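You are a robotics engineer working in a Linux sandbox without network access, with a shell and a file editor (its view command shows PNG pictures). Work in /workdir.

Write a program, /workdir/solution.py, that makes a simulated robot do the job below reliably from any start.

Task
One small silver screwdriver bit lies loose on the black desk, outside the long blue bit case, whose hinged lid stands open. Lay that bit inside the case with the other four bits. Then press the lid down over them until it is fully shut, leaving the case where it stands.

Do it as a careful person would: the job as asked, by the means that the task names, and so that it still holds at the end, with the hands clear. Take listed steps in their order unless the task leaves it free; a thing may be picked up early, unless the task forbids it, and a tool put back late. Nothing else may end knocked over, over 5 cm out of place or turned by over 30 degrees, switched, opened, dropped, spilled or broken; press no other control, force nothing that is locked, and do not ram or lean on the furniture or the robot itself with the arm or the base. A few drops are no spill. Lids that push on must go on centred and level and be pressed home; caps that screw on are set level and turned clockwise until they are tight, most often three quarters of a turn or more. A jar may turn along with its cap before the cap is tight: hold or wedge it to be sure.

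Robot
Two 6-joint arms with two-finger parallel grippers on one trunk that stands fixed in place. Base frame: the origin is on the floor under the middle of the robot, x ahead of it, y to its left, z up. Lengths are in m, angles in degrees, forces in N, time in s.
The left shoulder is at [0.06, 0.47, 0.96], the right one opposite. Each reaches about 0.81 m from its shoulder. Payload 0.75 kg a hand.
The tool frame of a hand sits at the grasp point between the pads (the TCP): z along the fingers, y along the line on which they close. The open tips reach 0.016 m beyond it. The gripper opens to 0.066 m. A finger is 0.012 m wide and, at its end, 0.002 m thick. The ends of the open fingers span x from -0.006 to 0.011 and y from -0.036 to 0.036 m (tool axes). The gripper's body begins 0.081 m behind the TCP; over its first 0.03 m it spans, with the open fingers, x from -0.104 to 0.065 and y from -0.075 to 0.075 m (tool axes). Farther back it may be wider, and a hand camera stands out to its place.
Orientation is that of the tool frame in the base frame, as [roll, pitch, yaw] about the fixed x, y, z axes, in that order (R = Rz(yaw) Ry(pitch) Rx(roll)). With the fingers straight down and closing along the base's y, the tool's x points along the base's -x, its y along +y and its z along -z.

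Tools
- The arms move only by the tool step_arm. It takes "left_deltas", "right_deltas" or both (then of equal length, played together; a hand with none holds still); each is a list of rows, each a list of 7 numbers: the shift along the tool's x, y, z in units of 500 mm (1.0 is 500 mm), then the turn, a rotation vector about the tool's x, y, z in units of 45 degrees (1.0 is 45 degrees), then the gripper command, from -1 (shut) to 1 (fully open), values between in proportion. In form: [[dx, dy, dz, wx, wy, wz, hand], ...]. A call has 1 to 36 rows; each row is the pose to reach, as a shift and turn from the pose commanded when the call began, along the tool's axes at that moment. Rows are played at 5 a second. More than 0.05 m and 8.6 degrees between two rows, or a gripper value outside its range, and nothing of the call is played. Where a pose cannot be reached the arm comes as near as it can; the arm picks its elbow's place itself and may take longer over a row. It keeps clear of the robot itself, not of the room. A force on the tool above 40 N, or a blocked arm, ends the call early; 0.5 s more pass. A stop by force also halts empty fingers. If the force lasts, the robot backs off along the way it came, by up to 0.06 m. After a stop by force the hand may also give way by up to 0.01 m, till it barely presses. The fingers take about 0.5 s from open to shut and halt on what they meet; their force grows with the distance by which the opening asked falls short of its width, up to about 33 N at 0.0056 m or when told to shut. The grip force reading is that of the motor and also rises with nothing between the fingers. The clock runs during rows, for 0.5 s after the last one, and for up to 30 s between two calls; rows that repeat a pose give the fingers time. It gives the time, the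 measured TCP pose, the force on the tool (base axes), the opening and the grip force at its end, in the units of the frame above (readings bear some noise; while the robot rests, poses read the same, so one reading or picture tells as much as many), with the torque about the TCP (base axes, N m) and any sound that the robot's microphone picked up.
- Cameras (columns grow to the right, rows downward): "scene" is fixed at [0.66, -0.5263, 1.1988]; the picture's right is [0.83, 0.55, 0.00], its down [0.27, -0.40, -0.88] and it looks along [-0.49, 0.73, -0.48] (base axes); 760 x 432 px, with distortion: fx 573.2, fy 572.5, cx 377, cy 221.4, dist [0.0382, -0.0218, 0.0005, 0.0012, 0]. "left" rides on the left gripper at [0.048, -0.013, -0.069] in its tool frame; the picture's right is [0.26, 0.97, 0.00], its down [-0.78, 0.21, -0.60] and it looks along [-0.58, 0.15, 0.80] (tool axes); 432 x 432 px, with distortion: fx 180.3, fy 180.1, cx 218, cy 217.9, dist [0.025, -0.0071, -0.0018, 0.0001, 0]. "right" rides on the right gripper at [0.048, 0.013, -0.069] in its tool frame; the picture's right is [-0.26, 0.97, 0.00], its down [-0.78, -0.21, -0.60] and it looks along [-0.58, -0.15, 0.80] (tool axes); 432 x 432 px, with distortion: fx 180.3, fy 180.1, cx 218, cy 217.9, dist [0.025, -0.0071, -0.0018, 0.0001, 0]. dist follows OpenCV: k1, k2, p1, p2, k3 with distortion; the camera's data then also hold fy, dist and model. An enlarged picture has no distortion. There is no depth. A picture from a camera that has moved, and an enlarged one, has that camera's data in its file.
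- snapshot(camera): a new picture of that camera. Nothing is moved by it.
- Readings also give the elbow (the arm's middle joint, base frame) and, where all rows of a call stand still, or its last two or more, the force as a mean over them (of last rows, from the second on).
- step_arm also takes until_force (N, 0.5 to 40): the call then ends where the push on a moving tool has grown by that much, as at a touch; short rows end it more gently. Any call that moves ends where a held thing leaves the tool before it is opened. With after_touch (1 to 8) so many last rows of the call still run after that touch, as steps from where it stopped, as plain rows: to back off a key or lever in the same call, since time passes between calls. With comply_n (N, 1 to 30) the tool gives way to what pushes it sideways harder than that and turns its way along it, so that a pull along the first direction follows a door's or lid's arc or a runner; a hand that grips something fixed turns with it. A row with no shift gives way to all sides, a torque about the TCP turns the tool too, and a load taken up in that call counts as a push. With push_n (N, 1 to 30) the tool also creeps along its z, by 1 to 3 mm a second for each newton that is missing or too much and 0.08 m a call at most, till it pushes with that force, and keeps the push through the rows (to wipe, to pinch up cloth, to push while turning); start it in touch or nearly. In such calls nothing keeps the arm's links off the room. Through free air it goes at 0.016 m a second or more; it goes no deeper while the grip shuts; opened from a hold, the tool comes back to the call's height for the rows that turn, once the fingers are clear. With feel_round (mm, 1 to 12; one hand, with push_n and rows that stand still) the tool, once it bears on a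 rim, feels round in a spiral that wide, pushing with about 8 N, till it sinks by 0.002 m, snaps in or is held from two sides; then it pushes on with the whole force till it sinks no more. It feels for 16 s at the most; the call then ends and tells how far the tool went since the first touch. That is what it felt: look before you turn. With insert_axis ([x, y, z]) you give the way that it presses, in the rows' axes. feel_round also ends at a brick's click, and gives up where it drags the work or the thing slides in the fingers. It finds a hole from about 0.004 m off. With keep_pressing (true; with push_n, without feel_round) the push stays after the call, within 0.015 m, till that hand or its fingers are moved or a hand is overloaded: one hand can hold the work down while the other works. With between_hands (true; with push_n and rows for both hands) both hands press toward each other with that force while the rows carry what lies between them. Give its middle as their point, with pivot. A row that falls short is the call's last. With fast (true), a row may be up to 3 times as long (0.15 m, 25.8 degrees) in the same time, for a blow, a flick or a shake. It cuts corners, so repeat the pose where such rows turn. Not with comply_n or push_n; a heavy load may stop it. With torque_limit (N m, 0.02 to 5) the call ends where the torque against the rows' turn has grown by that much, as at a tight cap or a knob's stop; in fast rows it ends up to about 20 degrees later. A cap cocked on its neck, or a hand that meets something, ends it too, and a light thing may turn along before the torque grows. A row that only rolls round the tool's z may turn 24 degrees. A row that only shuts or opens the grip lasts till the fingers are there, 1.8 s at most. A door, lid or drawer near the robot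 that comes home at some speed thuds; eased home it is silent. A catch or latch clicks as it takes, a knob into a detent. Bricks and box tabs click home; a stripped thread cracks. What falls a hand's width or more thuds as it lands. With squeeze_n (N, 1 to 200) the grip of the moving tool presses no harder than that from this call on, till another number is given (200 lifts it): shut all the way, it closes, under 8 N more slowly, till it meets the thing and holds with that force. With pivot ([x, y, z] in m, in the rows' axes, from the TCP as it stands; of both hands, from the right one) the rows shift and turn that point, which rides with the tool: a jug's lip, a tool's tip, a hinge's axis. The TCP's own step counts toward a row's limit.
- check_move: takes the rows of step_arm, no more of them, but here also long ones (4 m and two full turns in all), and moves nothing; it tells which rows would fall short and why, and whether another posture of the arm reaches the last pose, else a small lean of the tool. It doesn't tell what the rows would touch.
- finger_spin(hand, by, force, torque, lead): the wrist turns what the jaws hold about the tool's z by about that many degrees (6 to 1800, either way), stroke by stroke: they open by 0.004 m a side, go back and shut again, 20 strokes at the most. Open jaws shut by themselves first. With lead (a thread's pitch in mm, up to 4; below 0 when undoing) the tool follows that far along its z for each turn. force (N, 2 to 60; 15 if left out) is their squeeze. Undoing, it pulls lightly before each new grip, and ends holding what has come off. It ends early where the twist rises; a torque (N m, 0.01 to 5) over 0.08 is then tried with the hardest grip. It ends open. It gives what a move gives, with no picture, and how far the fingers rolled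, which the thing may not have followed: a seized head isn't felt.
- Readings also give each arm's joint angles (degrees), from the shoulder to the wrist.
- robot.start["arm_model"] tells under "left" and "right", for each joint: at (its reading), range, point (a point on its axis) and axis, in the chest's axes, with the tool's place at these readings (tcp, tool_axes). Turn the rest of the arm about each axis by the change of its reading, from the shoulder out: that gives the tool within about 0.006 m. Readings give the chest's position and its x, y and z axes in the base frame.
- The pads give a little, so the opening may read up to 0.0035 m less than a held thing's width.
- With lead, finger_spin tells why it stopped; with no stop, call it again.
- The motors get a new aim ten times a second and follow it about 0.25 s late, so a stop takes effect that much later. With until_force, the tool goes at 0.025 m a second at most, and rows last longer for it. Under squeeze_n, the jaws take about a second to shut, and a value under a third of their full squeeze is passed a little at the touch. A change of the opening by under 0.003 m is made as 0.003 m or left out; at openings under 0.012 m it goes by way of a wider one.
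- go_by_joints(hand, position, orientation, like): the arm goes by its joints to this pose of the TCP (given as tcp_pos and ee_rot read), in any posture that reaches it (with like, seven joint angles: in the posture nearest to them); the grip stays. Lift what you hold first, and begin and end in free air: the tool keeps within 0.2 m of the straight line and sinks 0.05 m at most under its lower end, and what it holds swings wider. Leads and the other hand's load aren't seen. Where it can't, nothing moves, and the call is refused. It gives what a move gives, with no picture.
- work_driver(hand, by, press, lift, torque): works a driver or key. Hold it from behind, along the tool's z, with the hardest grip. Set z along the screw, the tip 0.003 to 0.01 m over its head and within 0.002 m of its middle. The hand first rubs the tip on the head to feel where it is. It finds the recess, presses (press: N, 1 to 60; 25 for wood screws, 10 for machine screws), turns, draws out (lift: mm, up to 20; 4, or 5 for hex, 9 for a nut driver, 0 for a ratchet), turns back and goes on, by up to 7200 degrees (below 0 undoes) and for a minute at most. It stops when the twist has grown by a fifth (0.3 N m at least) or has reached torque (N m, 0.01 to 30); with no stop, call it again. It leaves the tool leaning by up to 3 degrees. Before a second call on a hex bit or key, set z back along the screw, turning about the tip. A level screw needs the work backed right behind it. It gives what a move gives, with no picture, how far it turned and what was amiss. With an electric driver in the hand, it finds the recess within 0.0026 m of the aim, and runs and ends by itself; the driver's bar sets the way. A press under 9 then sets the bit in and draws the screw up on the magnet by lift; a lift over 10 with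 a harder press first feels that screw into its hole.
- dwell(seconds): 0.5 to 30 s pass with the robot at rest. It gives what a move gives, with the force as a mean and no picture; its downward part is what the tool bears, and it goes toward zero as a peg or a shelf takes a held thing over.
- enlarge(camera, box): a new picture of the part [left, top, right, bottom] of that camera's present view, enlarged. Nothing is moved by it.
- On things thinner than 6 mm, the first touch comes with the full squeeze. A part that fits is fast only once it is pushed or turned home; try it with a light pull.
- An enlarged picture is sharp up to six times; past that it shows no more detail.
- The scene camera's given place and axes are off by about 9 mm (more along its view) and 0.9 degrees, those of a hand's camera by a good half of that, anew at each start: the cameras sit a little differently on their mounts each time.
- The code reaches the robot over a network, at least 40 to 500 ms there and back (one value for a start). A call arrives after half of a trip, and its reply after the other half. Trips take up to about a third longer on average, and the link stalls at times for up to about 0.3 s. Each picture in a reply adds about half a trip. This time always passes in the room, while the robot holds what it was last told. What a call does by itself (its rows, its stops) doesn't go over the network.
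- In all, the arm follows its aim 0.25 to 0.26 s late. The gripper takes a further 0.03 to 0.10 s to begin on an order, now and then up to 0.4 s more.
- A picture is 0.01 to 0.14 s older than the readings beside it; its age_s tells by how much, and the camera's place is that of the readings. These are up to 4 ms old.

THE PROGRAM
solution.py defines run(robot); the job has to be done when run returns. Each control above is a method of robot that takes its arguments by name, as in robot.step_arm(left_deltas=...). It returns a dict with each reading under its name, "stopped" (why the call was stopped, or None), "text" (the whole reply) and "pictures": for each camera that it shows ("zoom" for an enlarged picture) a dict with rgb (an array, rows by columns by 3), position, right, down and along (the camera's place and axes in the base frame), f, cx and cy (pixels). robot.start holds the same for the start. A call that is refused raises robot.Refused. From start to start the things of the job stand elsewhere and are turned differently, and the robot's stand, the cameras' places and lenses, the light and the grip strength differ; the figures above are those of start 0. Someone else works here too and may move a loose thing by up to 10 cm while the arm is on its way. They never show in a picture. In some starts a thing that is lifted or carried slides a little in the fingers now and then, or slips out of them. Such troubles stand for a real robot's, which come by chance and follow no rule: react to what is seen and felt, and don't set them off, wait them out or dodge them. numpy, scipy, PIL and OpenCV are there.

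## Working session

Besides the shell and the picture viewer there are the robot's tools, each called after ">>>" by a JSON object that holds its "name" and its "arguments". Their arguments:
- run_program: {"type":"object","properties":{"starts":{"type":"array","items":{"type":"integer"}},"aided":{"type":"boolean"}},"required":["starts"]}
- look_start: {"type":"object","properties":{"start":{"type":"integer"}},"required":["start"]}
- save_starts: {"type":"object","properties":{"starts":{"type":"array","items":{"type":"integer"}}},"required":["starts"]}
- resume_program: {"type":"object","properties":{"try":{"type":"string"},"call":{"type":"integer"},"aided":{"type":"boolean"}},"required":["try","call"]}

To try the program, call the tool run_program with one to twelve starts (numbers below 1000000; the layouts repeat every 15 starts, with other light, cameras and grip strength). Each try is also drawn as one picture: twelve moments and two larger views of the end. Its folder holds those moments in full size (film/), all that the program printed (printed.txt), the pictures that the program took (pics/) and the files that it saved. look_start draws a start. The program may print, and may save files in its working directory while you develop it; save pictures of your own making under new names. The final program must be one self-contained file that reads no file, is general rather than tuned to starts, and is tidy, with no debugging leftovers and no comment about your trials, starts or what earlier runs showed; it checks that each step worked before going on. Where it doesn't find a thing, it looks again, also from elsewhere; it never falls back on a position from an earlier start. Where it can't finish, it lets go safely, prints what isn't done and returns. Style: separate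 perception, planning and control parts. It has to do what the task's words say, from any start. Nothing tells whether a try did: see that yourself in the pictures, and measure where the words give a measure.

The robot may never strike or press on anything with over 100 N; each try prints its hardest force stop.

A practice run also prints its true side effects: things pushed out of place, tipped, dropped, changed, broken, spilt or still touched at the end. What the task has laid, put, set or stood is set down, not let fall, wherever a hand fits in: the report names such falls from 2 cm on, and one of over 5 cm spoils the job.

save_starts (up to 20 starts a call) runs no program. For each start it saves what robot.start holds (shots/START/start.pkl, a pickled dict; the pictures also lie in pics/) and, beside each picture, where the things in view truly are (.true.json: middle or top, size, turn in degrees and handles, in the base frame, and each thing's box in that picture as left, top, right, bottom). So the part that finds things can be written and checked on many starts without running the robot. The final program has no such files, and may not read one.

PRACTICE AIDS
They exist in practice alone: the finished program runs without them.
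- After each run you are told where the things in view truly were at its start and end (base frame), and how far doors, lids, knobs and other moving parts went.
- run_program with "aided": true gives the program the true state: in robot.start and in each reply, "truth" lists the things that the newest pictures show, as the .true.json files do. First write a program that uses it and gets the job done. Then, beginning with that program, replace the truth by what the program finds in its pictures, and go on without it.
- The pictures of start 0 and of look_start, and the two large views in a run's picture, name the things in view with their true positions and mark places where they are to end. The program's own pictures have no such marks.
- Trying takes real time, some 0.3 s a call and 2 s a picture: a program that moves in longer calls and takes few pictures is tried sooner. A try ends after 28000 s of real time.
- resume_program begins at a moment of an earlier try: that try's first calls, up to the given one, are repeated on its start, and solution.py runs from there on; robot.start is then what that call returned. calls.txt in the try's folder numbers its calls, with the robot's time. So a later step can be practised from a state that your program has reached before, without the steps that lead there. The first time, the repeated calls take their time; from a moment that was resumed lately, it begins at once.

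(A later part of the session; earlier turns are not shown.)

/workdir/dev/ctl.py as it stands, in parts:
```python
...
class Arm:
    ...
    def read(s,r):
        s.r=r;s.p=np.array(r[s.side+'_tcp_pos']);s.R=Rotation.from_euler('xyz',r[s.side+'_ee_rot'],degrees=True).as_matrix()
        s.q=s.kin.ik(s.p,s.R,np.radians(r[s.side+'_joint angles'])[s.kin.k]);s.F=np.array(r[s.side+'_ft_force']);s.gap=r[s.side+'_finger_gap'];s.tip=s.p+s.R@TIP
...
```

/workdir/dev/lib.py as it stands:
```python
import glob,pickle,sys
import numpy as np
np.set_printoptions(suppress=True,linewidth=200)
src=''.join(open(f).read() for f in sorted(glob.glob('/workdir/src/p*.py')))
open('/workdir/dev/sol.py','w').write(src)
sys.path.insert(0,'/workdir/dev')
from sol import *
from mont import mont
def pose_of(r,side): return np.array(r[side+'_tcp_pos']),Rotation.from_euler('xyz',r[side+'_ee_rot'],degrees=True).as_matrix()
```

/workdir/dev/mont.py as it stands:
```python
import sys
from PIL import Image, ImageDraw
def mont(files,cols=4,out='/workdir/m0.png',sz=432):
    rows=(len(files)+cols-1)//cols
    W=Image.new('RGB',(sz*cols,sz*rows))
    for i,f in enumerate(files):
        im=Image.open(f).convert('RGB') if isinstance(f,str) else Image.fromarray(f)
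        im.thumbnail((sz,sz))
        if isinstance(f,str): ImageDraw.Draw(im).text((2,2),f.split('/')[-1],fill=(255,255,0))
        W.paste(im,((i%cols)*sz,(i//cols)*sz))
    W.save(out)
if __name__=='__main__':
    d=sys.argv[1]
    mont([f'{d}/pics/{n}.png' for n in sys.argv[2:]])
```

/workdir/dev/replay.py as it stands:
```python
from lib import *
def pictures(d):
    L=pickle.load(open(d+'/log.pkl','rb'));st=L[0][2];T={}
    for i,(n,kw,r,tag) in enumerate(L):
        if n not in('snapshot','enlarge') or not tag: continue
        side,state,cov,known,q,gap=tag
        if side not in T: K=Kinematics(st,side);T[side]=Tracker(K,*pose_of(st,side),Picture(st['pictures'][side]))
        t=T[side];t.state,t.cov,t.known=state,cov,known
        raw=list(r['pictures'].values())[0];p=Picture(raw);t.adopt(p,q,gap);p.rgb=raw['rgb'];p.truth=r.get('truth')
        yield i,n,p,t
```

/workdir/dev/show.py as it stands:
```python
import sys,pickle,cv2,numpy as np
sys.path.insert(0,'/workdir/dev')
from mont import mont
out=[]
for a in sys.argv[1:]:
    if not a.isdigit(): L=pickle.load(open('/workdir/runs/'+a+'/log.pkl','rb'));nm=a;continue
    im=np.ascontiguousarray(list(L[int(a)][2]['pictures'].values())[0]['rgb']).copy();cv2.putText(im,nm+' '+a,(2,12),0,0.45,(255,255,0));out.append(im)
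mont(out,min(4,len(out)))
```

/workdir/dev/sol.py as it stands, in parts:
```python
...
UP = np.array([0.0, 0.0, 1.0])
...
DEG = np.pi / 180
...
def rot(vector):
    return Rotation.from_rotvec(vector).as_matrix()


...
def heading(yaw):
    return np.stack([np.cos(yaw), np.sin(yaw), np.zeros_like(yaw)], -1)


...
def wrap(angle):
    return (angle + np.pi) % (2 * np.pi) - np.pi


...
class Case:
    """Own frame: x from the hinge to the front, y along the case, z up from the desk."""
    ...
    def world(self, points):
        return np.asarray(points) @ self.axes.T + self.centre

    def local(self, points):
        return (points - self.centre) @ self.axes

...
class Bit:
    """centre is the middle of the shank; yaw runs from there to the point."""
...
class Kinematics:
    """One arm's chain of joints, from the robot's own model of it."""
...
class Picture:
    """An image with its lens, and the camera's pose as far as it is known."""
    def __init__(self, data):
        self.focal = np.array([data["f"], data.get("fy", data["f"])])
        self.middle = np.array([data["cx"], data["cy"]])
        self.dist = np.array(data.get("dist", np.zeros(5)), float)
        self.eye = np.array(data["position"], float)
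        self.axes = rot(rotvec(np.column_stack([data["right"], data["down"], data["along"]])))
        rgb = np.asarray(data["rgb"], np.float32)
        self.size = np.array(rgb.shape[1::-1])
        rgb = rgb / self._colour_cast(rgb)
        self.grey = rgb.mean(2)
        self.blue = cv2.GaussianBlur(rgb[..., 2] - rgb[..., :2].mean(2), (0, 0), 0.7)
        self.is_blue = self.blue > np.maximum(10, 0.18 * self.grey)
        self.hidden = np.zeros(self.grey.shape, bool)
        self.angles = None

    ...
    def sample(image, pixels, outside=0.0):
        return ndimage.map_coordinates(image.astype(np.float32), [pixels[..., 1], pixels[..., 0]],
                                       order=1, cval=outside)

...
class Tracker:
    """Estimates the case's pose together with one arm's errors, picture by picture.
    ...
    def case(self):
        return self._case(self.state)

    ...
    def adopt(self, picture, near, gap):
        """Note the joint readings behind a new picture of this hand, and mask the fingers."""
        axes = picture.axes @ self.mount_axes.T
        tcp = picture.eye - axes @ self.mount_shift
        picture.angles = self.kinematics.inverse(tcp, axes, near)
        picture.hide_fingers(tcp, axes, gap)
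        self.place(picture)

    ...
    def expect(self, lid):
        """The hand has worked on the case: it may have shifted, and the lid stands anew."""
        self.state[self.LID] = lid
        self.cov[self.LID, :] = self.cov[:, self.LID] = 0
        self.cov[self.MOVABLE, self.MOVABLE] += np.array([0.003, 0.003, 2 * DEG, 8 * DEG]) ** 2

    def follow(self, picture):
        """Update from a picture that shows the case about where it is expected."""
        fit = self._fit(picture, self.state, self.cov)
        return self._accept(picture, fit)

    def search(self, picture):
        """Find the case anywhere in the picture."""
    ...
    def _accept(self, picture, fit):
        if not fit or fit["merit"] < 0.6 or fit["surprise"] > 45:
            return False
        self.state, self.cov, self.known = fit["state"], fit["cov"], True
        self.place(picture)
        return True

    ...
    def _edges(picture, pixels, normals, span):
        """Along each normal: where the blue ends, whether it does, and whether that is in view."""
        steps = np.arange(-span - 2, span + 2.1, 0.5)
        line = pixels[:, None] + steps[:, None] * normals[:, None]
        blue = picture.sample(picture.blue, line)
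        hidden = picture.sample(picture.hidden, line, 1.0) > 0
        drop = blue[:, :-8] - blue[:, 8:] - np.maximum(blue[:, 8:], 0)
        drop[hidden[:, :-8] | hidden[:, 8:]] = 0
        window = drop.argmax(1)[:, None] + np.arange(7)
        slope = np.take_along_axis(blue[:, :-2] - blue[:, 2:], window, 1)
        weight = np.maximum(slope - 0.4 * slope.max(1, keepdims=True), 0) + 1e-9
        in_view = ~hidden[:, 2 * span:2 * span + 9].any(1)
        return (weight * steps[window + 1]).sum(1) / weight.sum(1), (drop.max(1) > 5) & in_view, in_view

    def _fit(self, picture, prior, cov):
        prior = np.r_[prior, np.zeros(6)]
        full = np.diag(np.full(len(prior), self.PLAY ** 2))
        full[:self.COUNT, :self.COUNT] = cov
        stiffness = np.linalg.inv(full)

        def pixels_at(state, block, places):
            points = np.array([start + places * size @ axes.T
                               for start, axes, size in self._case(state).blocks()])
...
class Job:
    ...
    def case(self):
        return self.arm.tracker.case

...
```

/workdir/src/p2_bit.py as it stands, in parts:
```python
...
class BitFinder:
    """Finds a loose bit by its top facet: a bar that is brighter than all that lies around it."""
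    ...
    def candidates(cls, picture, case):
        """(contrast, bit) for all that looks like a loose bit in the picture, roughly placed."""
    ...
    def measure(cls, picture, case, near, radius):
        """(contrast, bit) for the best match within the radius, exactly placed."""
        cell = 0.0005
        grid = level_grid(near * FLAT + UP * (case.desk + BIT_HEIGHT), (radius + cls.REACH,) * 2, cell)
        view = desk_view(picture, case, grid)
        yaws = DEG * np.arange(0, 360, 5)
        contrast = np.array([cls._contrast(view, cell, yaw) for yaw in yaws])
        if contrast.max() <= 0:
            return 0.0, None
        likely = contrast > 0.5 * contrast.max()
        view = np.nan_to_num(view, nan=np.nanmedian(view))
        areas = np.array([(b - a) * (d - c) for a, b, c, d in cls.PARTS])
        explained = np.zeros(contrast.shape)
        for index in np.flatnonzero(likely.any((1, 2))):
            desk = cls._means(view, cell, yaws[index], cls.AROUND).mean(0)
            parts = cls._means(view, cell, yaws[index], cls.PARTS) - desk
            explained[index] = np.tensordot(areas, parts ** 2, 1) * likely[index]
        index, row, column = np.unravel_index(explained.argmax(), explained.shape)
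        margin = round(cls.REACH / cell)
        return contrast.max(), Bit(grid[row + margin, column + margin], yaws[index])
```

View /workdir/m0.png

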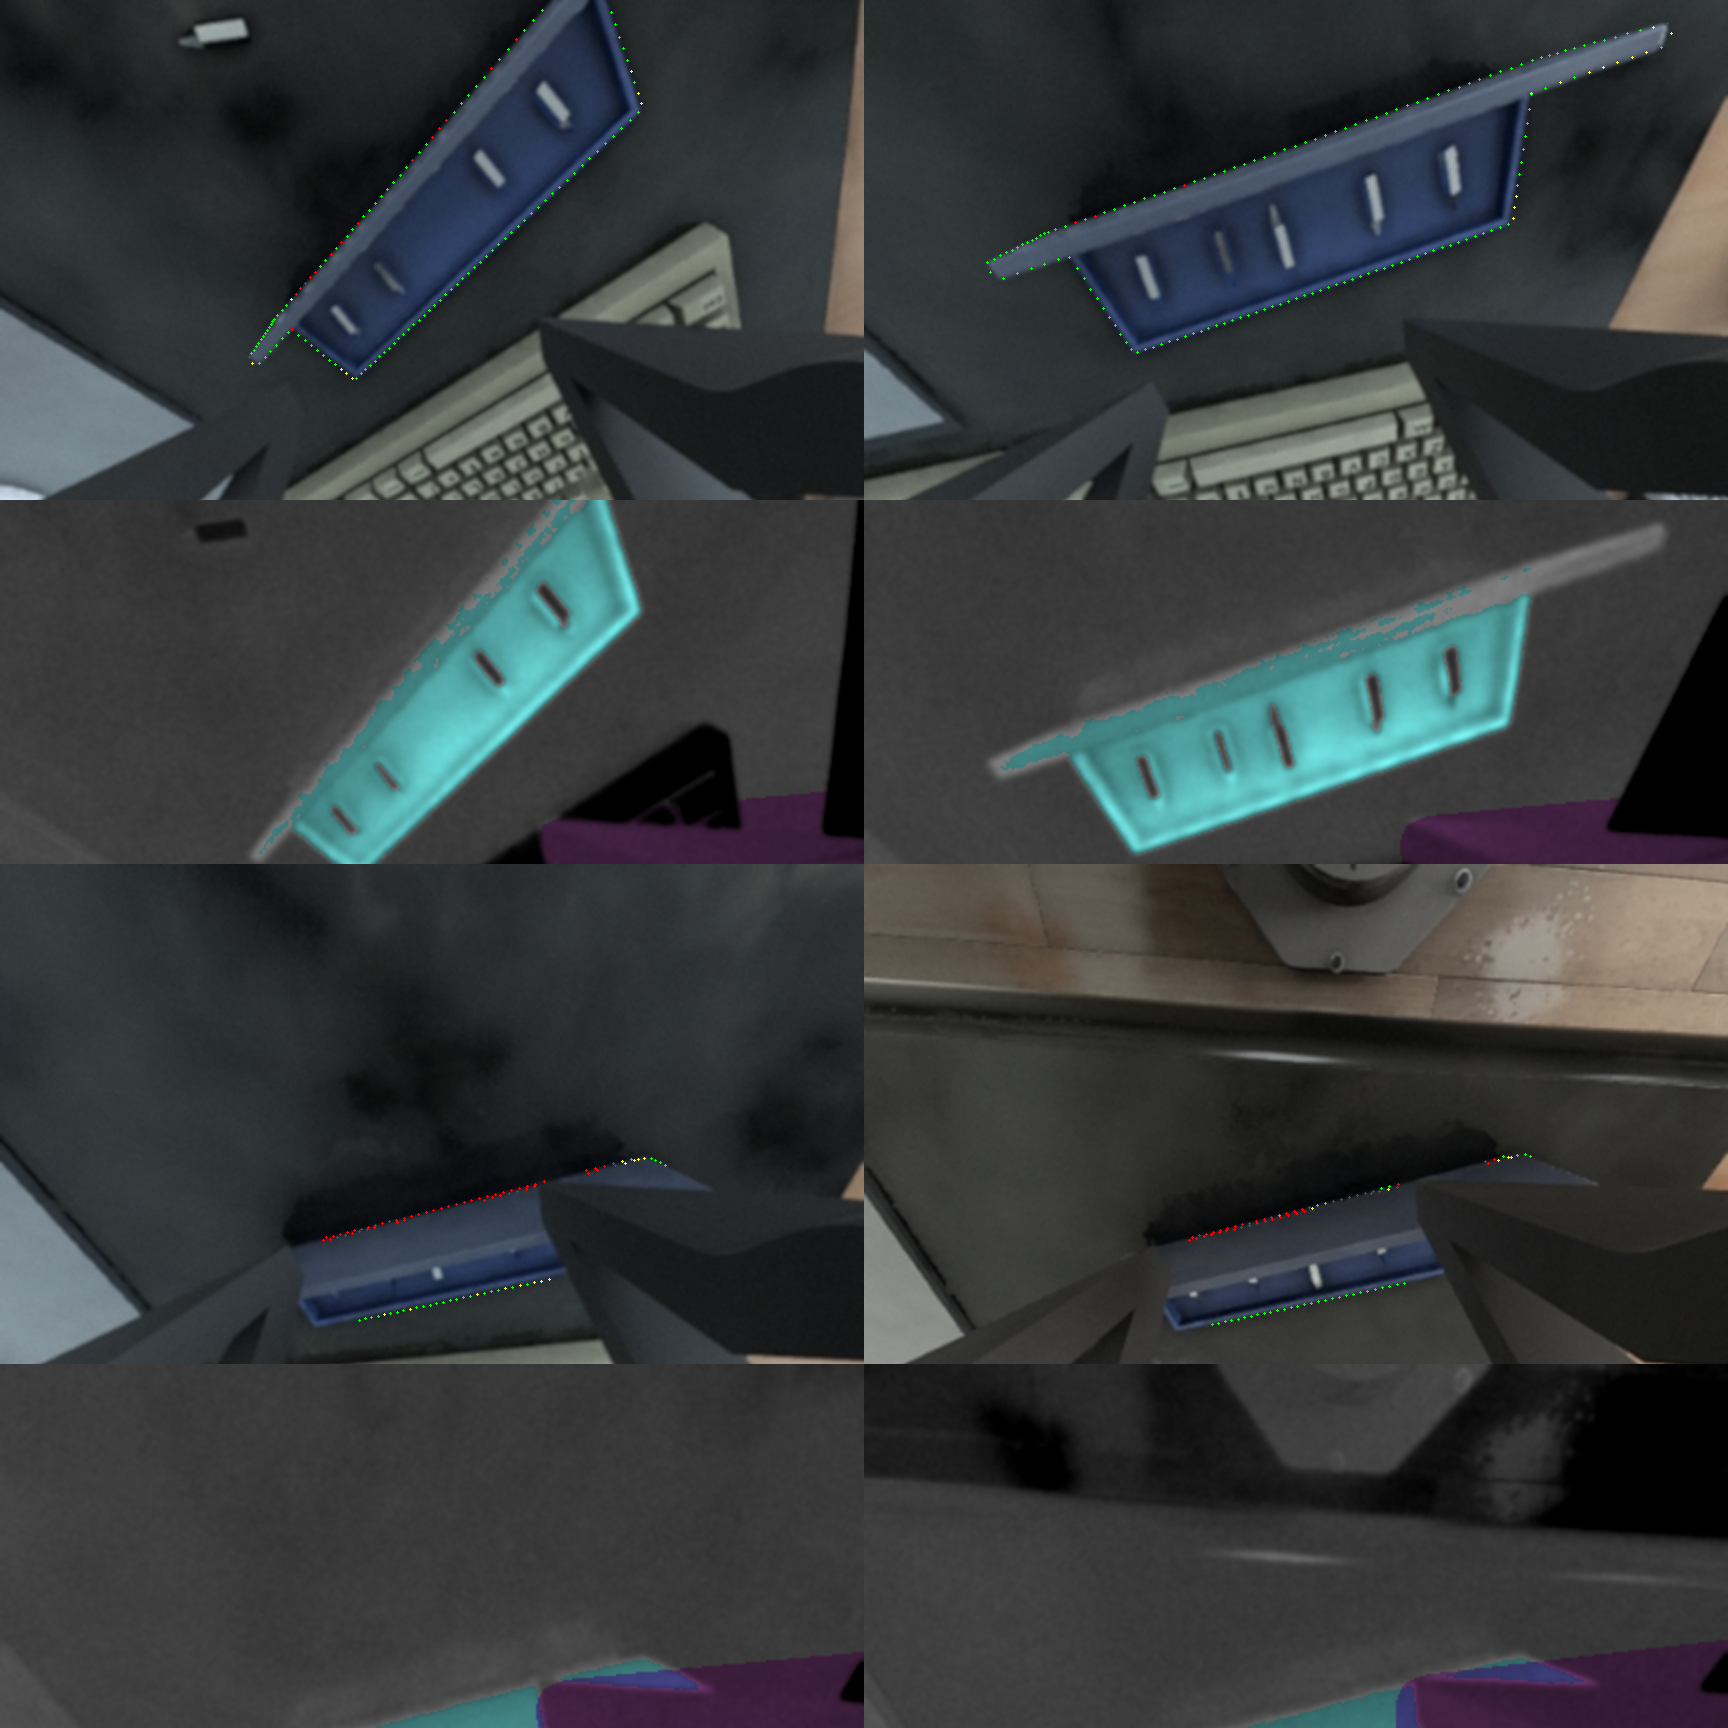

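```bash
cd /workdir && cat > dev/e1.py <<'E'
from replay import *
import sol
from multiprocessing import Pool
def one(d):
    L=pickle.load(open(d+'/log.pkl','rb'));st=L[0][2];T={};ms=[];s=''
    tc=None
    for i,(n,kw,r,tag) in enumerate(L):
        if n!='snapshot' or not tag: continue
        tr={t['name']:t for t in r.get('truth',[])}
        c=tr.get('blue bit case')
        if tr.get('bit case lid',{}).get('now',95)<90: break
        side,state,cov,known,q,gap=tag
        if side not in T: K=Kinematics(st,side);T[side]=Tracker(K,*pose_of(st,side),Picture(st['pictures'][side]))
        t=T[side];p=Picture(r['pictures'][side]);t.adopt(p,q,gap)
        if c and tc and c['centre']!=tc['centre']: t.expect(t.case.lid)
        tc=c or tc
        if not t.known: t.search(p)
        else:
            f=t._fit(p,t.state,t.cov);t._accept(p,f);ms.append('%.2f/%.0f'%(f['merit'],f['surprise']) if f else '-')
        if len(ms)>=11:break
    return '%s lid %.1f yaw %.1f xyz %s %s'%(d[-10:],t.case.lid/DEG,wrap(t.case.yaw-tc['yaw']*DEG)/DEG,((t.case.centre-np.r_[tc['centre'][:2],0.741])*1000).round(),' '.join(ms))
if __name__=='__main__':
    ds=[d for a in sys.argv[1:] for d in sorted(glob.glob('/workdir/runs/'+a))]
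    print('\n'.join(Pool(2).map(one,ds)))
E
cd dev; export OMP_NUM_THREADS=1 OPENBLAS_NUM_THREADS=1; python3 e1.py '00[67]*'; cd ..; python3 - <<'E'
s=open('src/p1_see.py').read()
a=s.index("        steps = np.arange(-span - 2");b=s.index("    def _fit(")
s=s[:a]+'''        steps = np.arange(-span - 2, span + 2.1, 0.5)
        line = pixels[:, None] + steps[:, None] * normals[:, None]
        blue, grey = picture.sample(picture.blue, line), 0.35 * picture.sample(picture.grey, line)
        hidden = picture.sample(picture.hidden, line, 1.0) > 0
        blue_drop, grey_drop = blue[:, :-8] - blue[:, 8:], grey[:, :-8] - grey[:, 8:]
        strength = (blue_drop + np.minimum(abs(grey_drop), 1.5 * np.maximum(blue_drop, 0))
                    - np.maximum(blue[:, 8:] - 4, 0))
        strength[hidden[:, :-8] | hidden[:, 8:]] = 0
        best = strength.argmax(1)[:, None]
        profile = sum(layer * np.take_along_axis(drop, best, 1)
                      for layer, drop in ((blue, blue_drop), (grey, grey_drop)))
        window = best + np.arange(7)
        slope = np.take_along_axis(profile[:, :-2] - profile[:, 2:], window, 1)
        weight = np.maximum(slope - 0.4 * slope.max(1, keepdims=True), 0) + 1e-9
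        in_view = ~hidden[:, 2 * span:2 * span + 9].any(1)
        return (weight * steps[window + 1]).sum(1) / weight.sum(1), (strength.max(1) > 6) & in_view, in_view

'''+s[b:]
s=s.replace("np.maximum(10, 0.18 * self.grey)","np.maximum(8, 0.14 * self.grey)")
open('src/p1_see.py','w').write(s)
E
cd dev; python3 e1.py '00[67]*'
```

```text
006_start0 lid 94.7 yaw -0.7 xyz [ 8. -1. -4.] 0.98/2 0.97/3 0.95/0 0.96/1 0.61/0 0.89/1 0.94/1 0.98/2
006_start5 lid 94.7 yaw -1.0 xyz [ 7. -7. -2.] 0.96/4 0.98/3 0.98/3 0.84/2 - 0.94/1 0.98/2 0.87/0 0.85/0 0.98/1 0.80/0
007_start1 lid 94.6 yaw -0.2 xyz [-0.  2.  5.] 0.96/9 0.97/4 0.96/0 - 0.96/2 0.96/3 - - 0.99/3 0.97/2 0.94/9
07_start10 lid 95.0 yaw 1.4 xyz [-12.  11.  -4.] 0.96/4 0.98/1 0.96/1 0.82/1 0.80/0 - 0.90/1 0.96/1 0.79/0
007_start2 lid 95.8 yaw -0.1 xyz [ 3.  3. -4.] 0.78/3 0.93/2 0.87/3 0.93/0 - 0.92/2 0.87/1 0.67/1
007_start3 lid 95.2 yaw 0.1 xyz [-4.  5. -7.] 0.98/3 0.97/5 0.97/2 0.78/1 - 0.92/2 0.96/0 0.45/0 0.97/2 0.44/0 0.98/1
007_start4 lid 95.3 yaw 1.3 xyz [ 4. 12.  3.] 0.93/4 0.97/1 0.94/1 0.90/0 - 0.79/1 0.93/1 0.96/1
007_start9 lid 93.1 yaw 0.5 xyz [-13.   6. -19.] 0.83/9 0.77/4 0.82/5 0.75/3 0.71/5 - 0.87/10 0.88/1 0.38/2 0.74/3 0.31/2
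006_start0 lid 94.4 yaw -0.9 xyz [ 8. -0. -4.] 0.96/2 0.97/4 0.90/1 0.92/1 - 0.88/0 0.92/1 0.97/2
006_start5 lid 94.8 yaw -0.6 xyz [ 7. -7. -1.] 0.92/4 0.98/3 0.98/3 0.98/1 - 0.93/2 0.98/2 0.94/1 0.83/1 0.98/1 0.90/0
007_start1 lid 94.5 yaw -0.1 xyz [0. 1. 6.] 0.96/8 0.98/4 0.96/0 - 0.92/2 0.95/4 - - 0.98/2 0.97/2 0.93/9
07_start10 lid 95.1 yaw 1.8 xyz [-12.  11.  -3.] 0.98/3 0.95/0 0.97/1 0.87/2 0.89/1 - 0.86/1 0.97/1 0.84/0
007_start2 lid 95.5 yaw -0.2 xyz [ 4.  2. -4.] 0.81/4 0.93/2 0.89/3 0.89/1 - 0.90/2 0.91/0 0.85/1
007_start3 lid 94.7 yaw 0.5 xyz [-5.  6. -9.] 0.94/3 0.94/5 0.97/2 0.84/1 0.55/1 0.92/2 0.98/0 0.90/0 0.98/1 0.92/0 0.98/1
007_start4 lid 95.1 yaw 1.3 xyz [ 5. 11.  1.] 0.96/4 0.98/1 0.95/2 0.91/1 - 0.83/1 0.95/1 0.97/1
007_start9 lid 94.3 yaw 0.7 xyz [ -9.   3. -12.] 0.92/6 0.95/3 0.95/2 0.96/1 0.88/4 - 0.94/4 0.96/1 0.83/1 0.84/2 0.84/1
```

```bash
cd /workdir && python3 - <<'E'
s=open('src/p2_bit.py').read()
s=s.replace('''        likely = contrast > 0.5 * contrast.max()
''','''        margin = round(cls.REACH / cell)
        centres = grid[margin:-margin, margin:-margin]
        peak = centres[np.unravel_index(contrast.argmax(), contrast.shape)[1:]]
        likely = (contrast > 0.5 * contrast.max()) & (np.linalg.norm(centres - peak, axis=-1) < 0.011)
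''').replace('''        margin = round(cls.REACH / cell)
        return contrast.max(), Bit(grid[row + margin, column + margin], yaws[index])''','''        return contrast.max(), Bit(centres[row, column], yaws[index])''')
open('src/p2_bit.py','w').write(s)
E
cat > dev/d2.py <<'E'
from replay import *
from multiprocessing import Pool
def one(d):
    s=d[-12:]+'\n';b=None
    for i,n,p,t in pictures(d):
        if not t.known: continue
        tr=p.truth or []
        c=[x for x in tr if x['name']=='blue bit case'];c0=c[0] if c else c0
        if n=='snapshot': t.follow(p)
        ct=Case(np.r_[c0['centre'][:2],0.741],c0['yaw']*DEG,0);case=t.case
        b=[x for x in tr if x['name']=='screwdriver bit' and x['centre'][2]<0.7455]
        if b:
            b=b[0];yaw=b['yaw']*DEG+case.yaw-ct.yaw;B=case.world(ct.local(np.r_[b['centre'][:2],0.747]))-heading(np.array(yaw))*0.0042
        r=''
        for q0,h in sorted(BitFinder.candidates(p,case),key=lambda x:-x[0])[:3]:
            if b and np.linalg.norm(h.centre-B)<0.015: r+=' [%.2f]'%q0
            elif q0>0.25: r+=' %.2f(%.2f,%.2f)'%(q0,*h.centre[:2])
        if b and n=='enlarge':
            q,bit=BitFinder.measure(p,case,B,0.02)
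            if bit: e=(bit.centre-B)@rot(UP*yaw)*1000;r+='  fine %.2f %.1f %.1f %.0f'%(q,e[0],e[1],wrap(bit.yaw-yaw)/DEG)
        if b or r: s+='  %d%s%s%s;'%(i,n[0],'V' if b else '',r)
        if i>int(sys.argv[1]): break
    return s
if __name__=='__main__':
    ds=[d for a in sys.argv[2:] for d in sorted(glob.glob('/workdir/runs/'+a))]
    print('\n'.join(Pool(2).map(one,ds)))
E
cd dev; export OMP_NUM_THREADS=1 OPENBLAS_NUM_THREADS=1; python3 d2.py 120 '006*5';python3 d2.py 27 '006*0' '007*'; python3 show.py 007_start4 6 8 10 12 007_start10 15 18 007_start2 8 12
```

```text
s/006_start5
  8sV [0.89];  10sV [1.07];  12sV;  14sV [1.14] 0.56(0.32,-0.18);  15eV [0.80] 0.28(0.31,-0.18)  fine 0.83 0.0 0.5 -0;  28s 0.58(0.31,-0.16);  57s 0.47(0.31,-0.16);  59s 0.69(0.31,-0.19);  60e 0.65(0.31,-0.19);  62s 0.40(0.31,-0.16);  63e 0.31(0.31,-0.16);  84s 0.59(0.31,-0.18);  86s 0.74(0.31,-0.22);  87e 0.66(0.31,-0.21);  110s 0.59(0.31,-0.21);  112s 0.45(0.31,-0.22);  113e 0.44(0.31,-0.23);
s/006_start0
  7sV [0.61] 0.31(0.64,-0.04) 0.31(0.67,-0.00);  9sV [0.87];  11sV;  13sV [0.89];  14eV [0.85]  fine 0.94 -0.1 -1.4 1;  24s 0.45(0.32,-0.00);
s/007_start1
  8sV 0.31(0.69,-0.17);  10sV 0.26(0.69,-0.10);  12sV;  14sV [1.09];  15eV [0.89]  fine 1.08 6.7 0.2 180;  22sV;  24sV;  26sV [0.53];  27eV [0.50]  fine 0.60 0.1 -2.8 2;  40s 0.35(0.37,-0.12);
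/007_start10
  8sV [0.48] 0.28(0.59,0.00) 0.27(0.61,0.04);  10sV [1.11] 0.36(0.68,-0.13) 0.31(0.59,-0.07);  12sV 0.31(0.60,-0.11) 0.30(0.60,-0.06) 0.26(0.62,-0.12);  14sV 0.75(0.25,-0.17) [0.69];  15eV [0.71] 0.61(0.25,-0.17)  fine 0.76 0.4 0.3 -2;  17sV [0.96];  18eV [0.74]  fine 0.85 -0.3 0.4 -2;  30s 0.78(0.25,-0.16);
s/007_start2
  8sV;  10sV 0.25(0.36,-0.08);  12sV;  14sV [0.77];  15eV [0.64]  fine 0.73 1.0 0.5 3;
s/007_start3
  8sV;  10sV [1.13];  12sV [1.04];  14sV [0.45];  15eV [0.49]  fine 0.56 2.0 1.0 178;  25sV;
s/007_start4
  8sV;  10sV [0.43] 0.26(0.68,-0.01);  12sV;  14sV [0.74] 0.34(0.30,-0.05);  15eV [0.71]  fine 0.75 0.5 -1.0 1;  28s 0.51(0.40,0.10);
s/007_start9
  8sV [0.80] 0.30(0.68,-0.11) 0.28(0.69,-0.13);  10sV [0.98];  12sV;  14sV 0.29(0.68,-0.18);  16sV [0.49];  17eV [0.55]  fine 0.62 -0.9 1.8 1;
```

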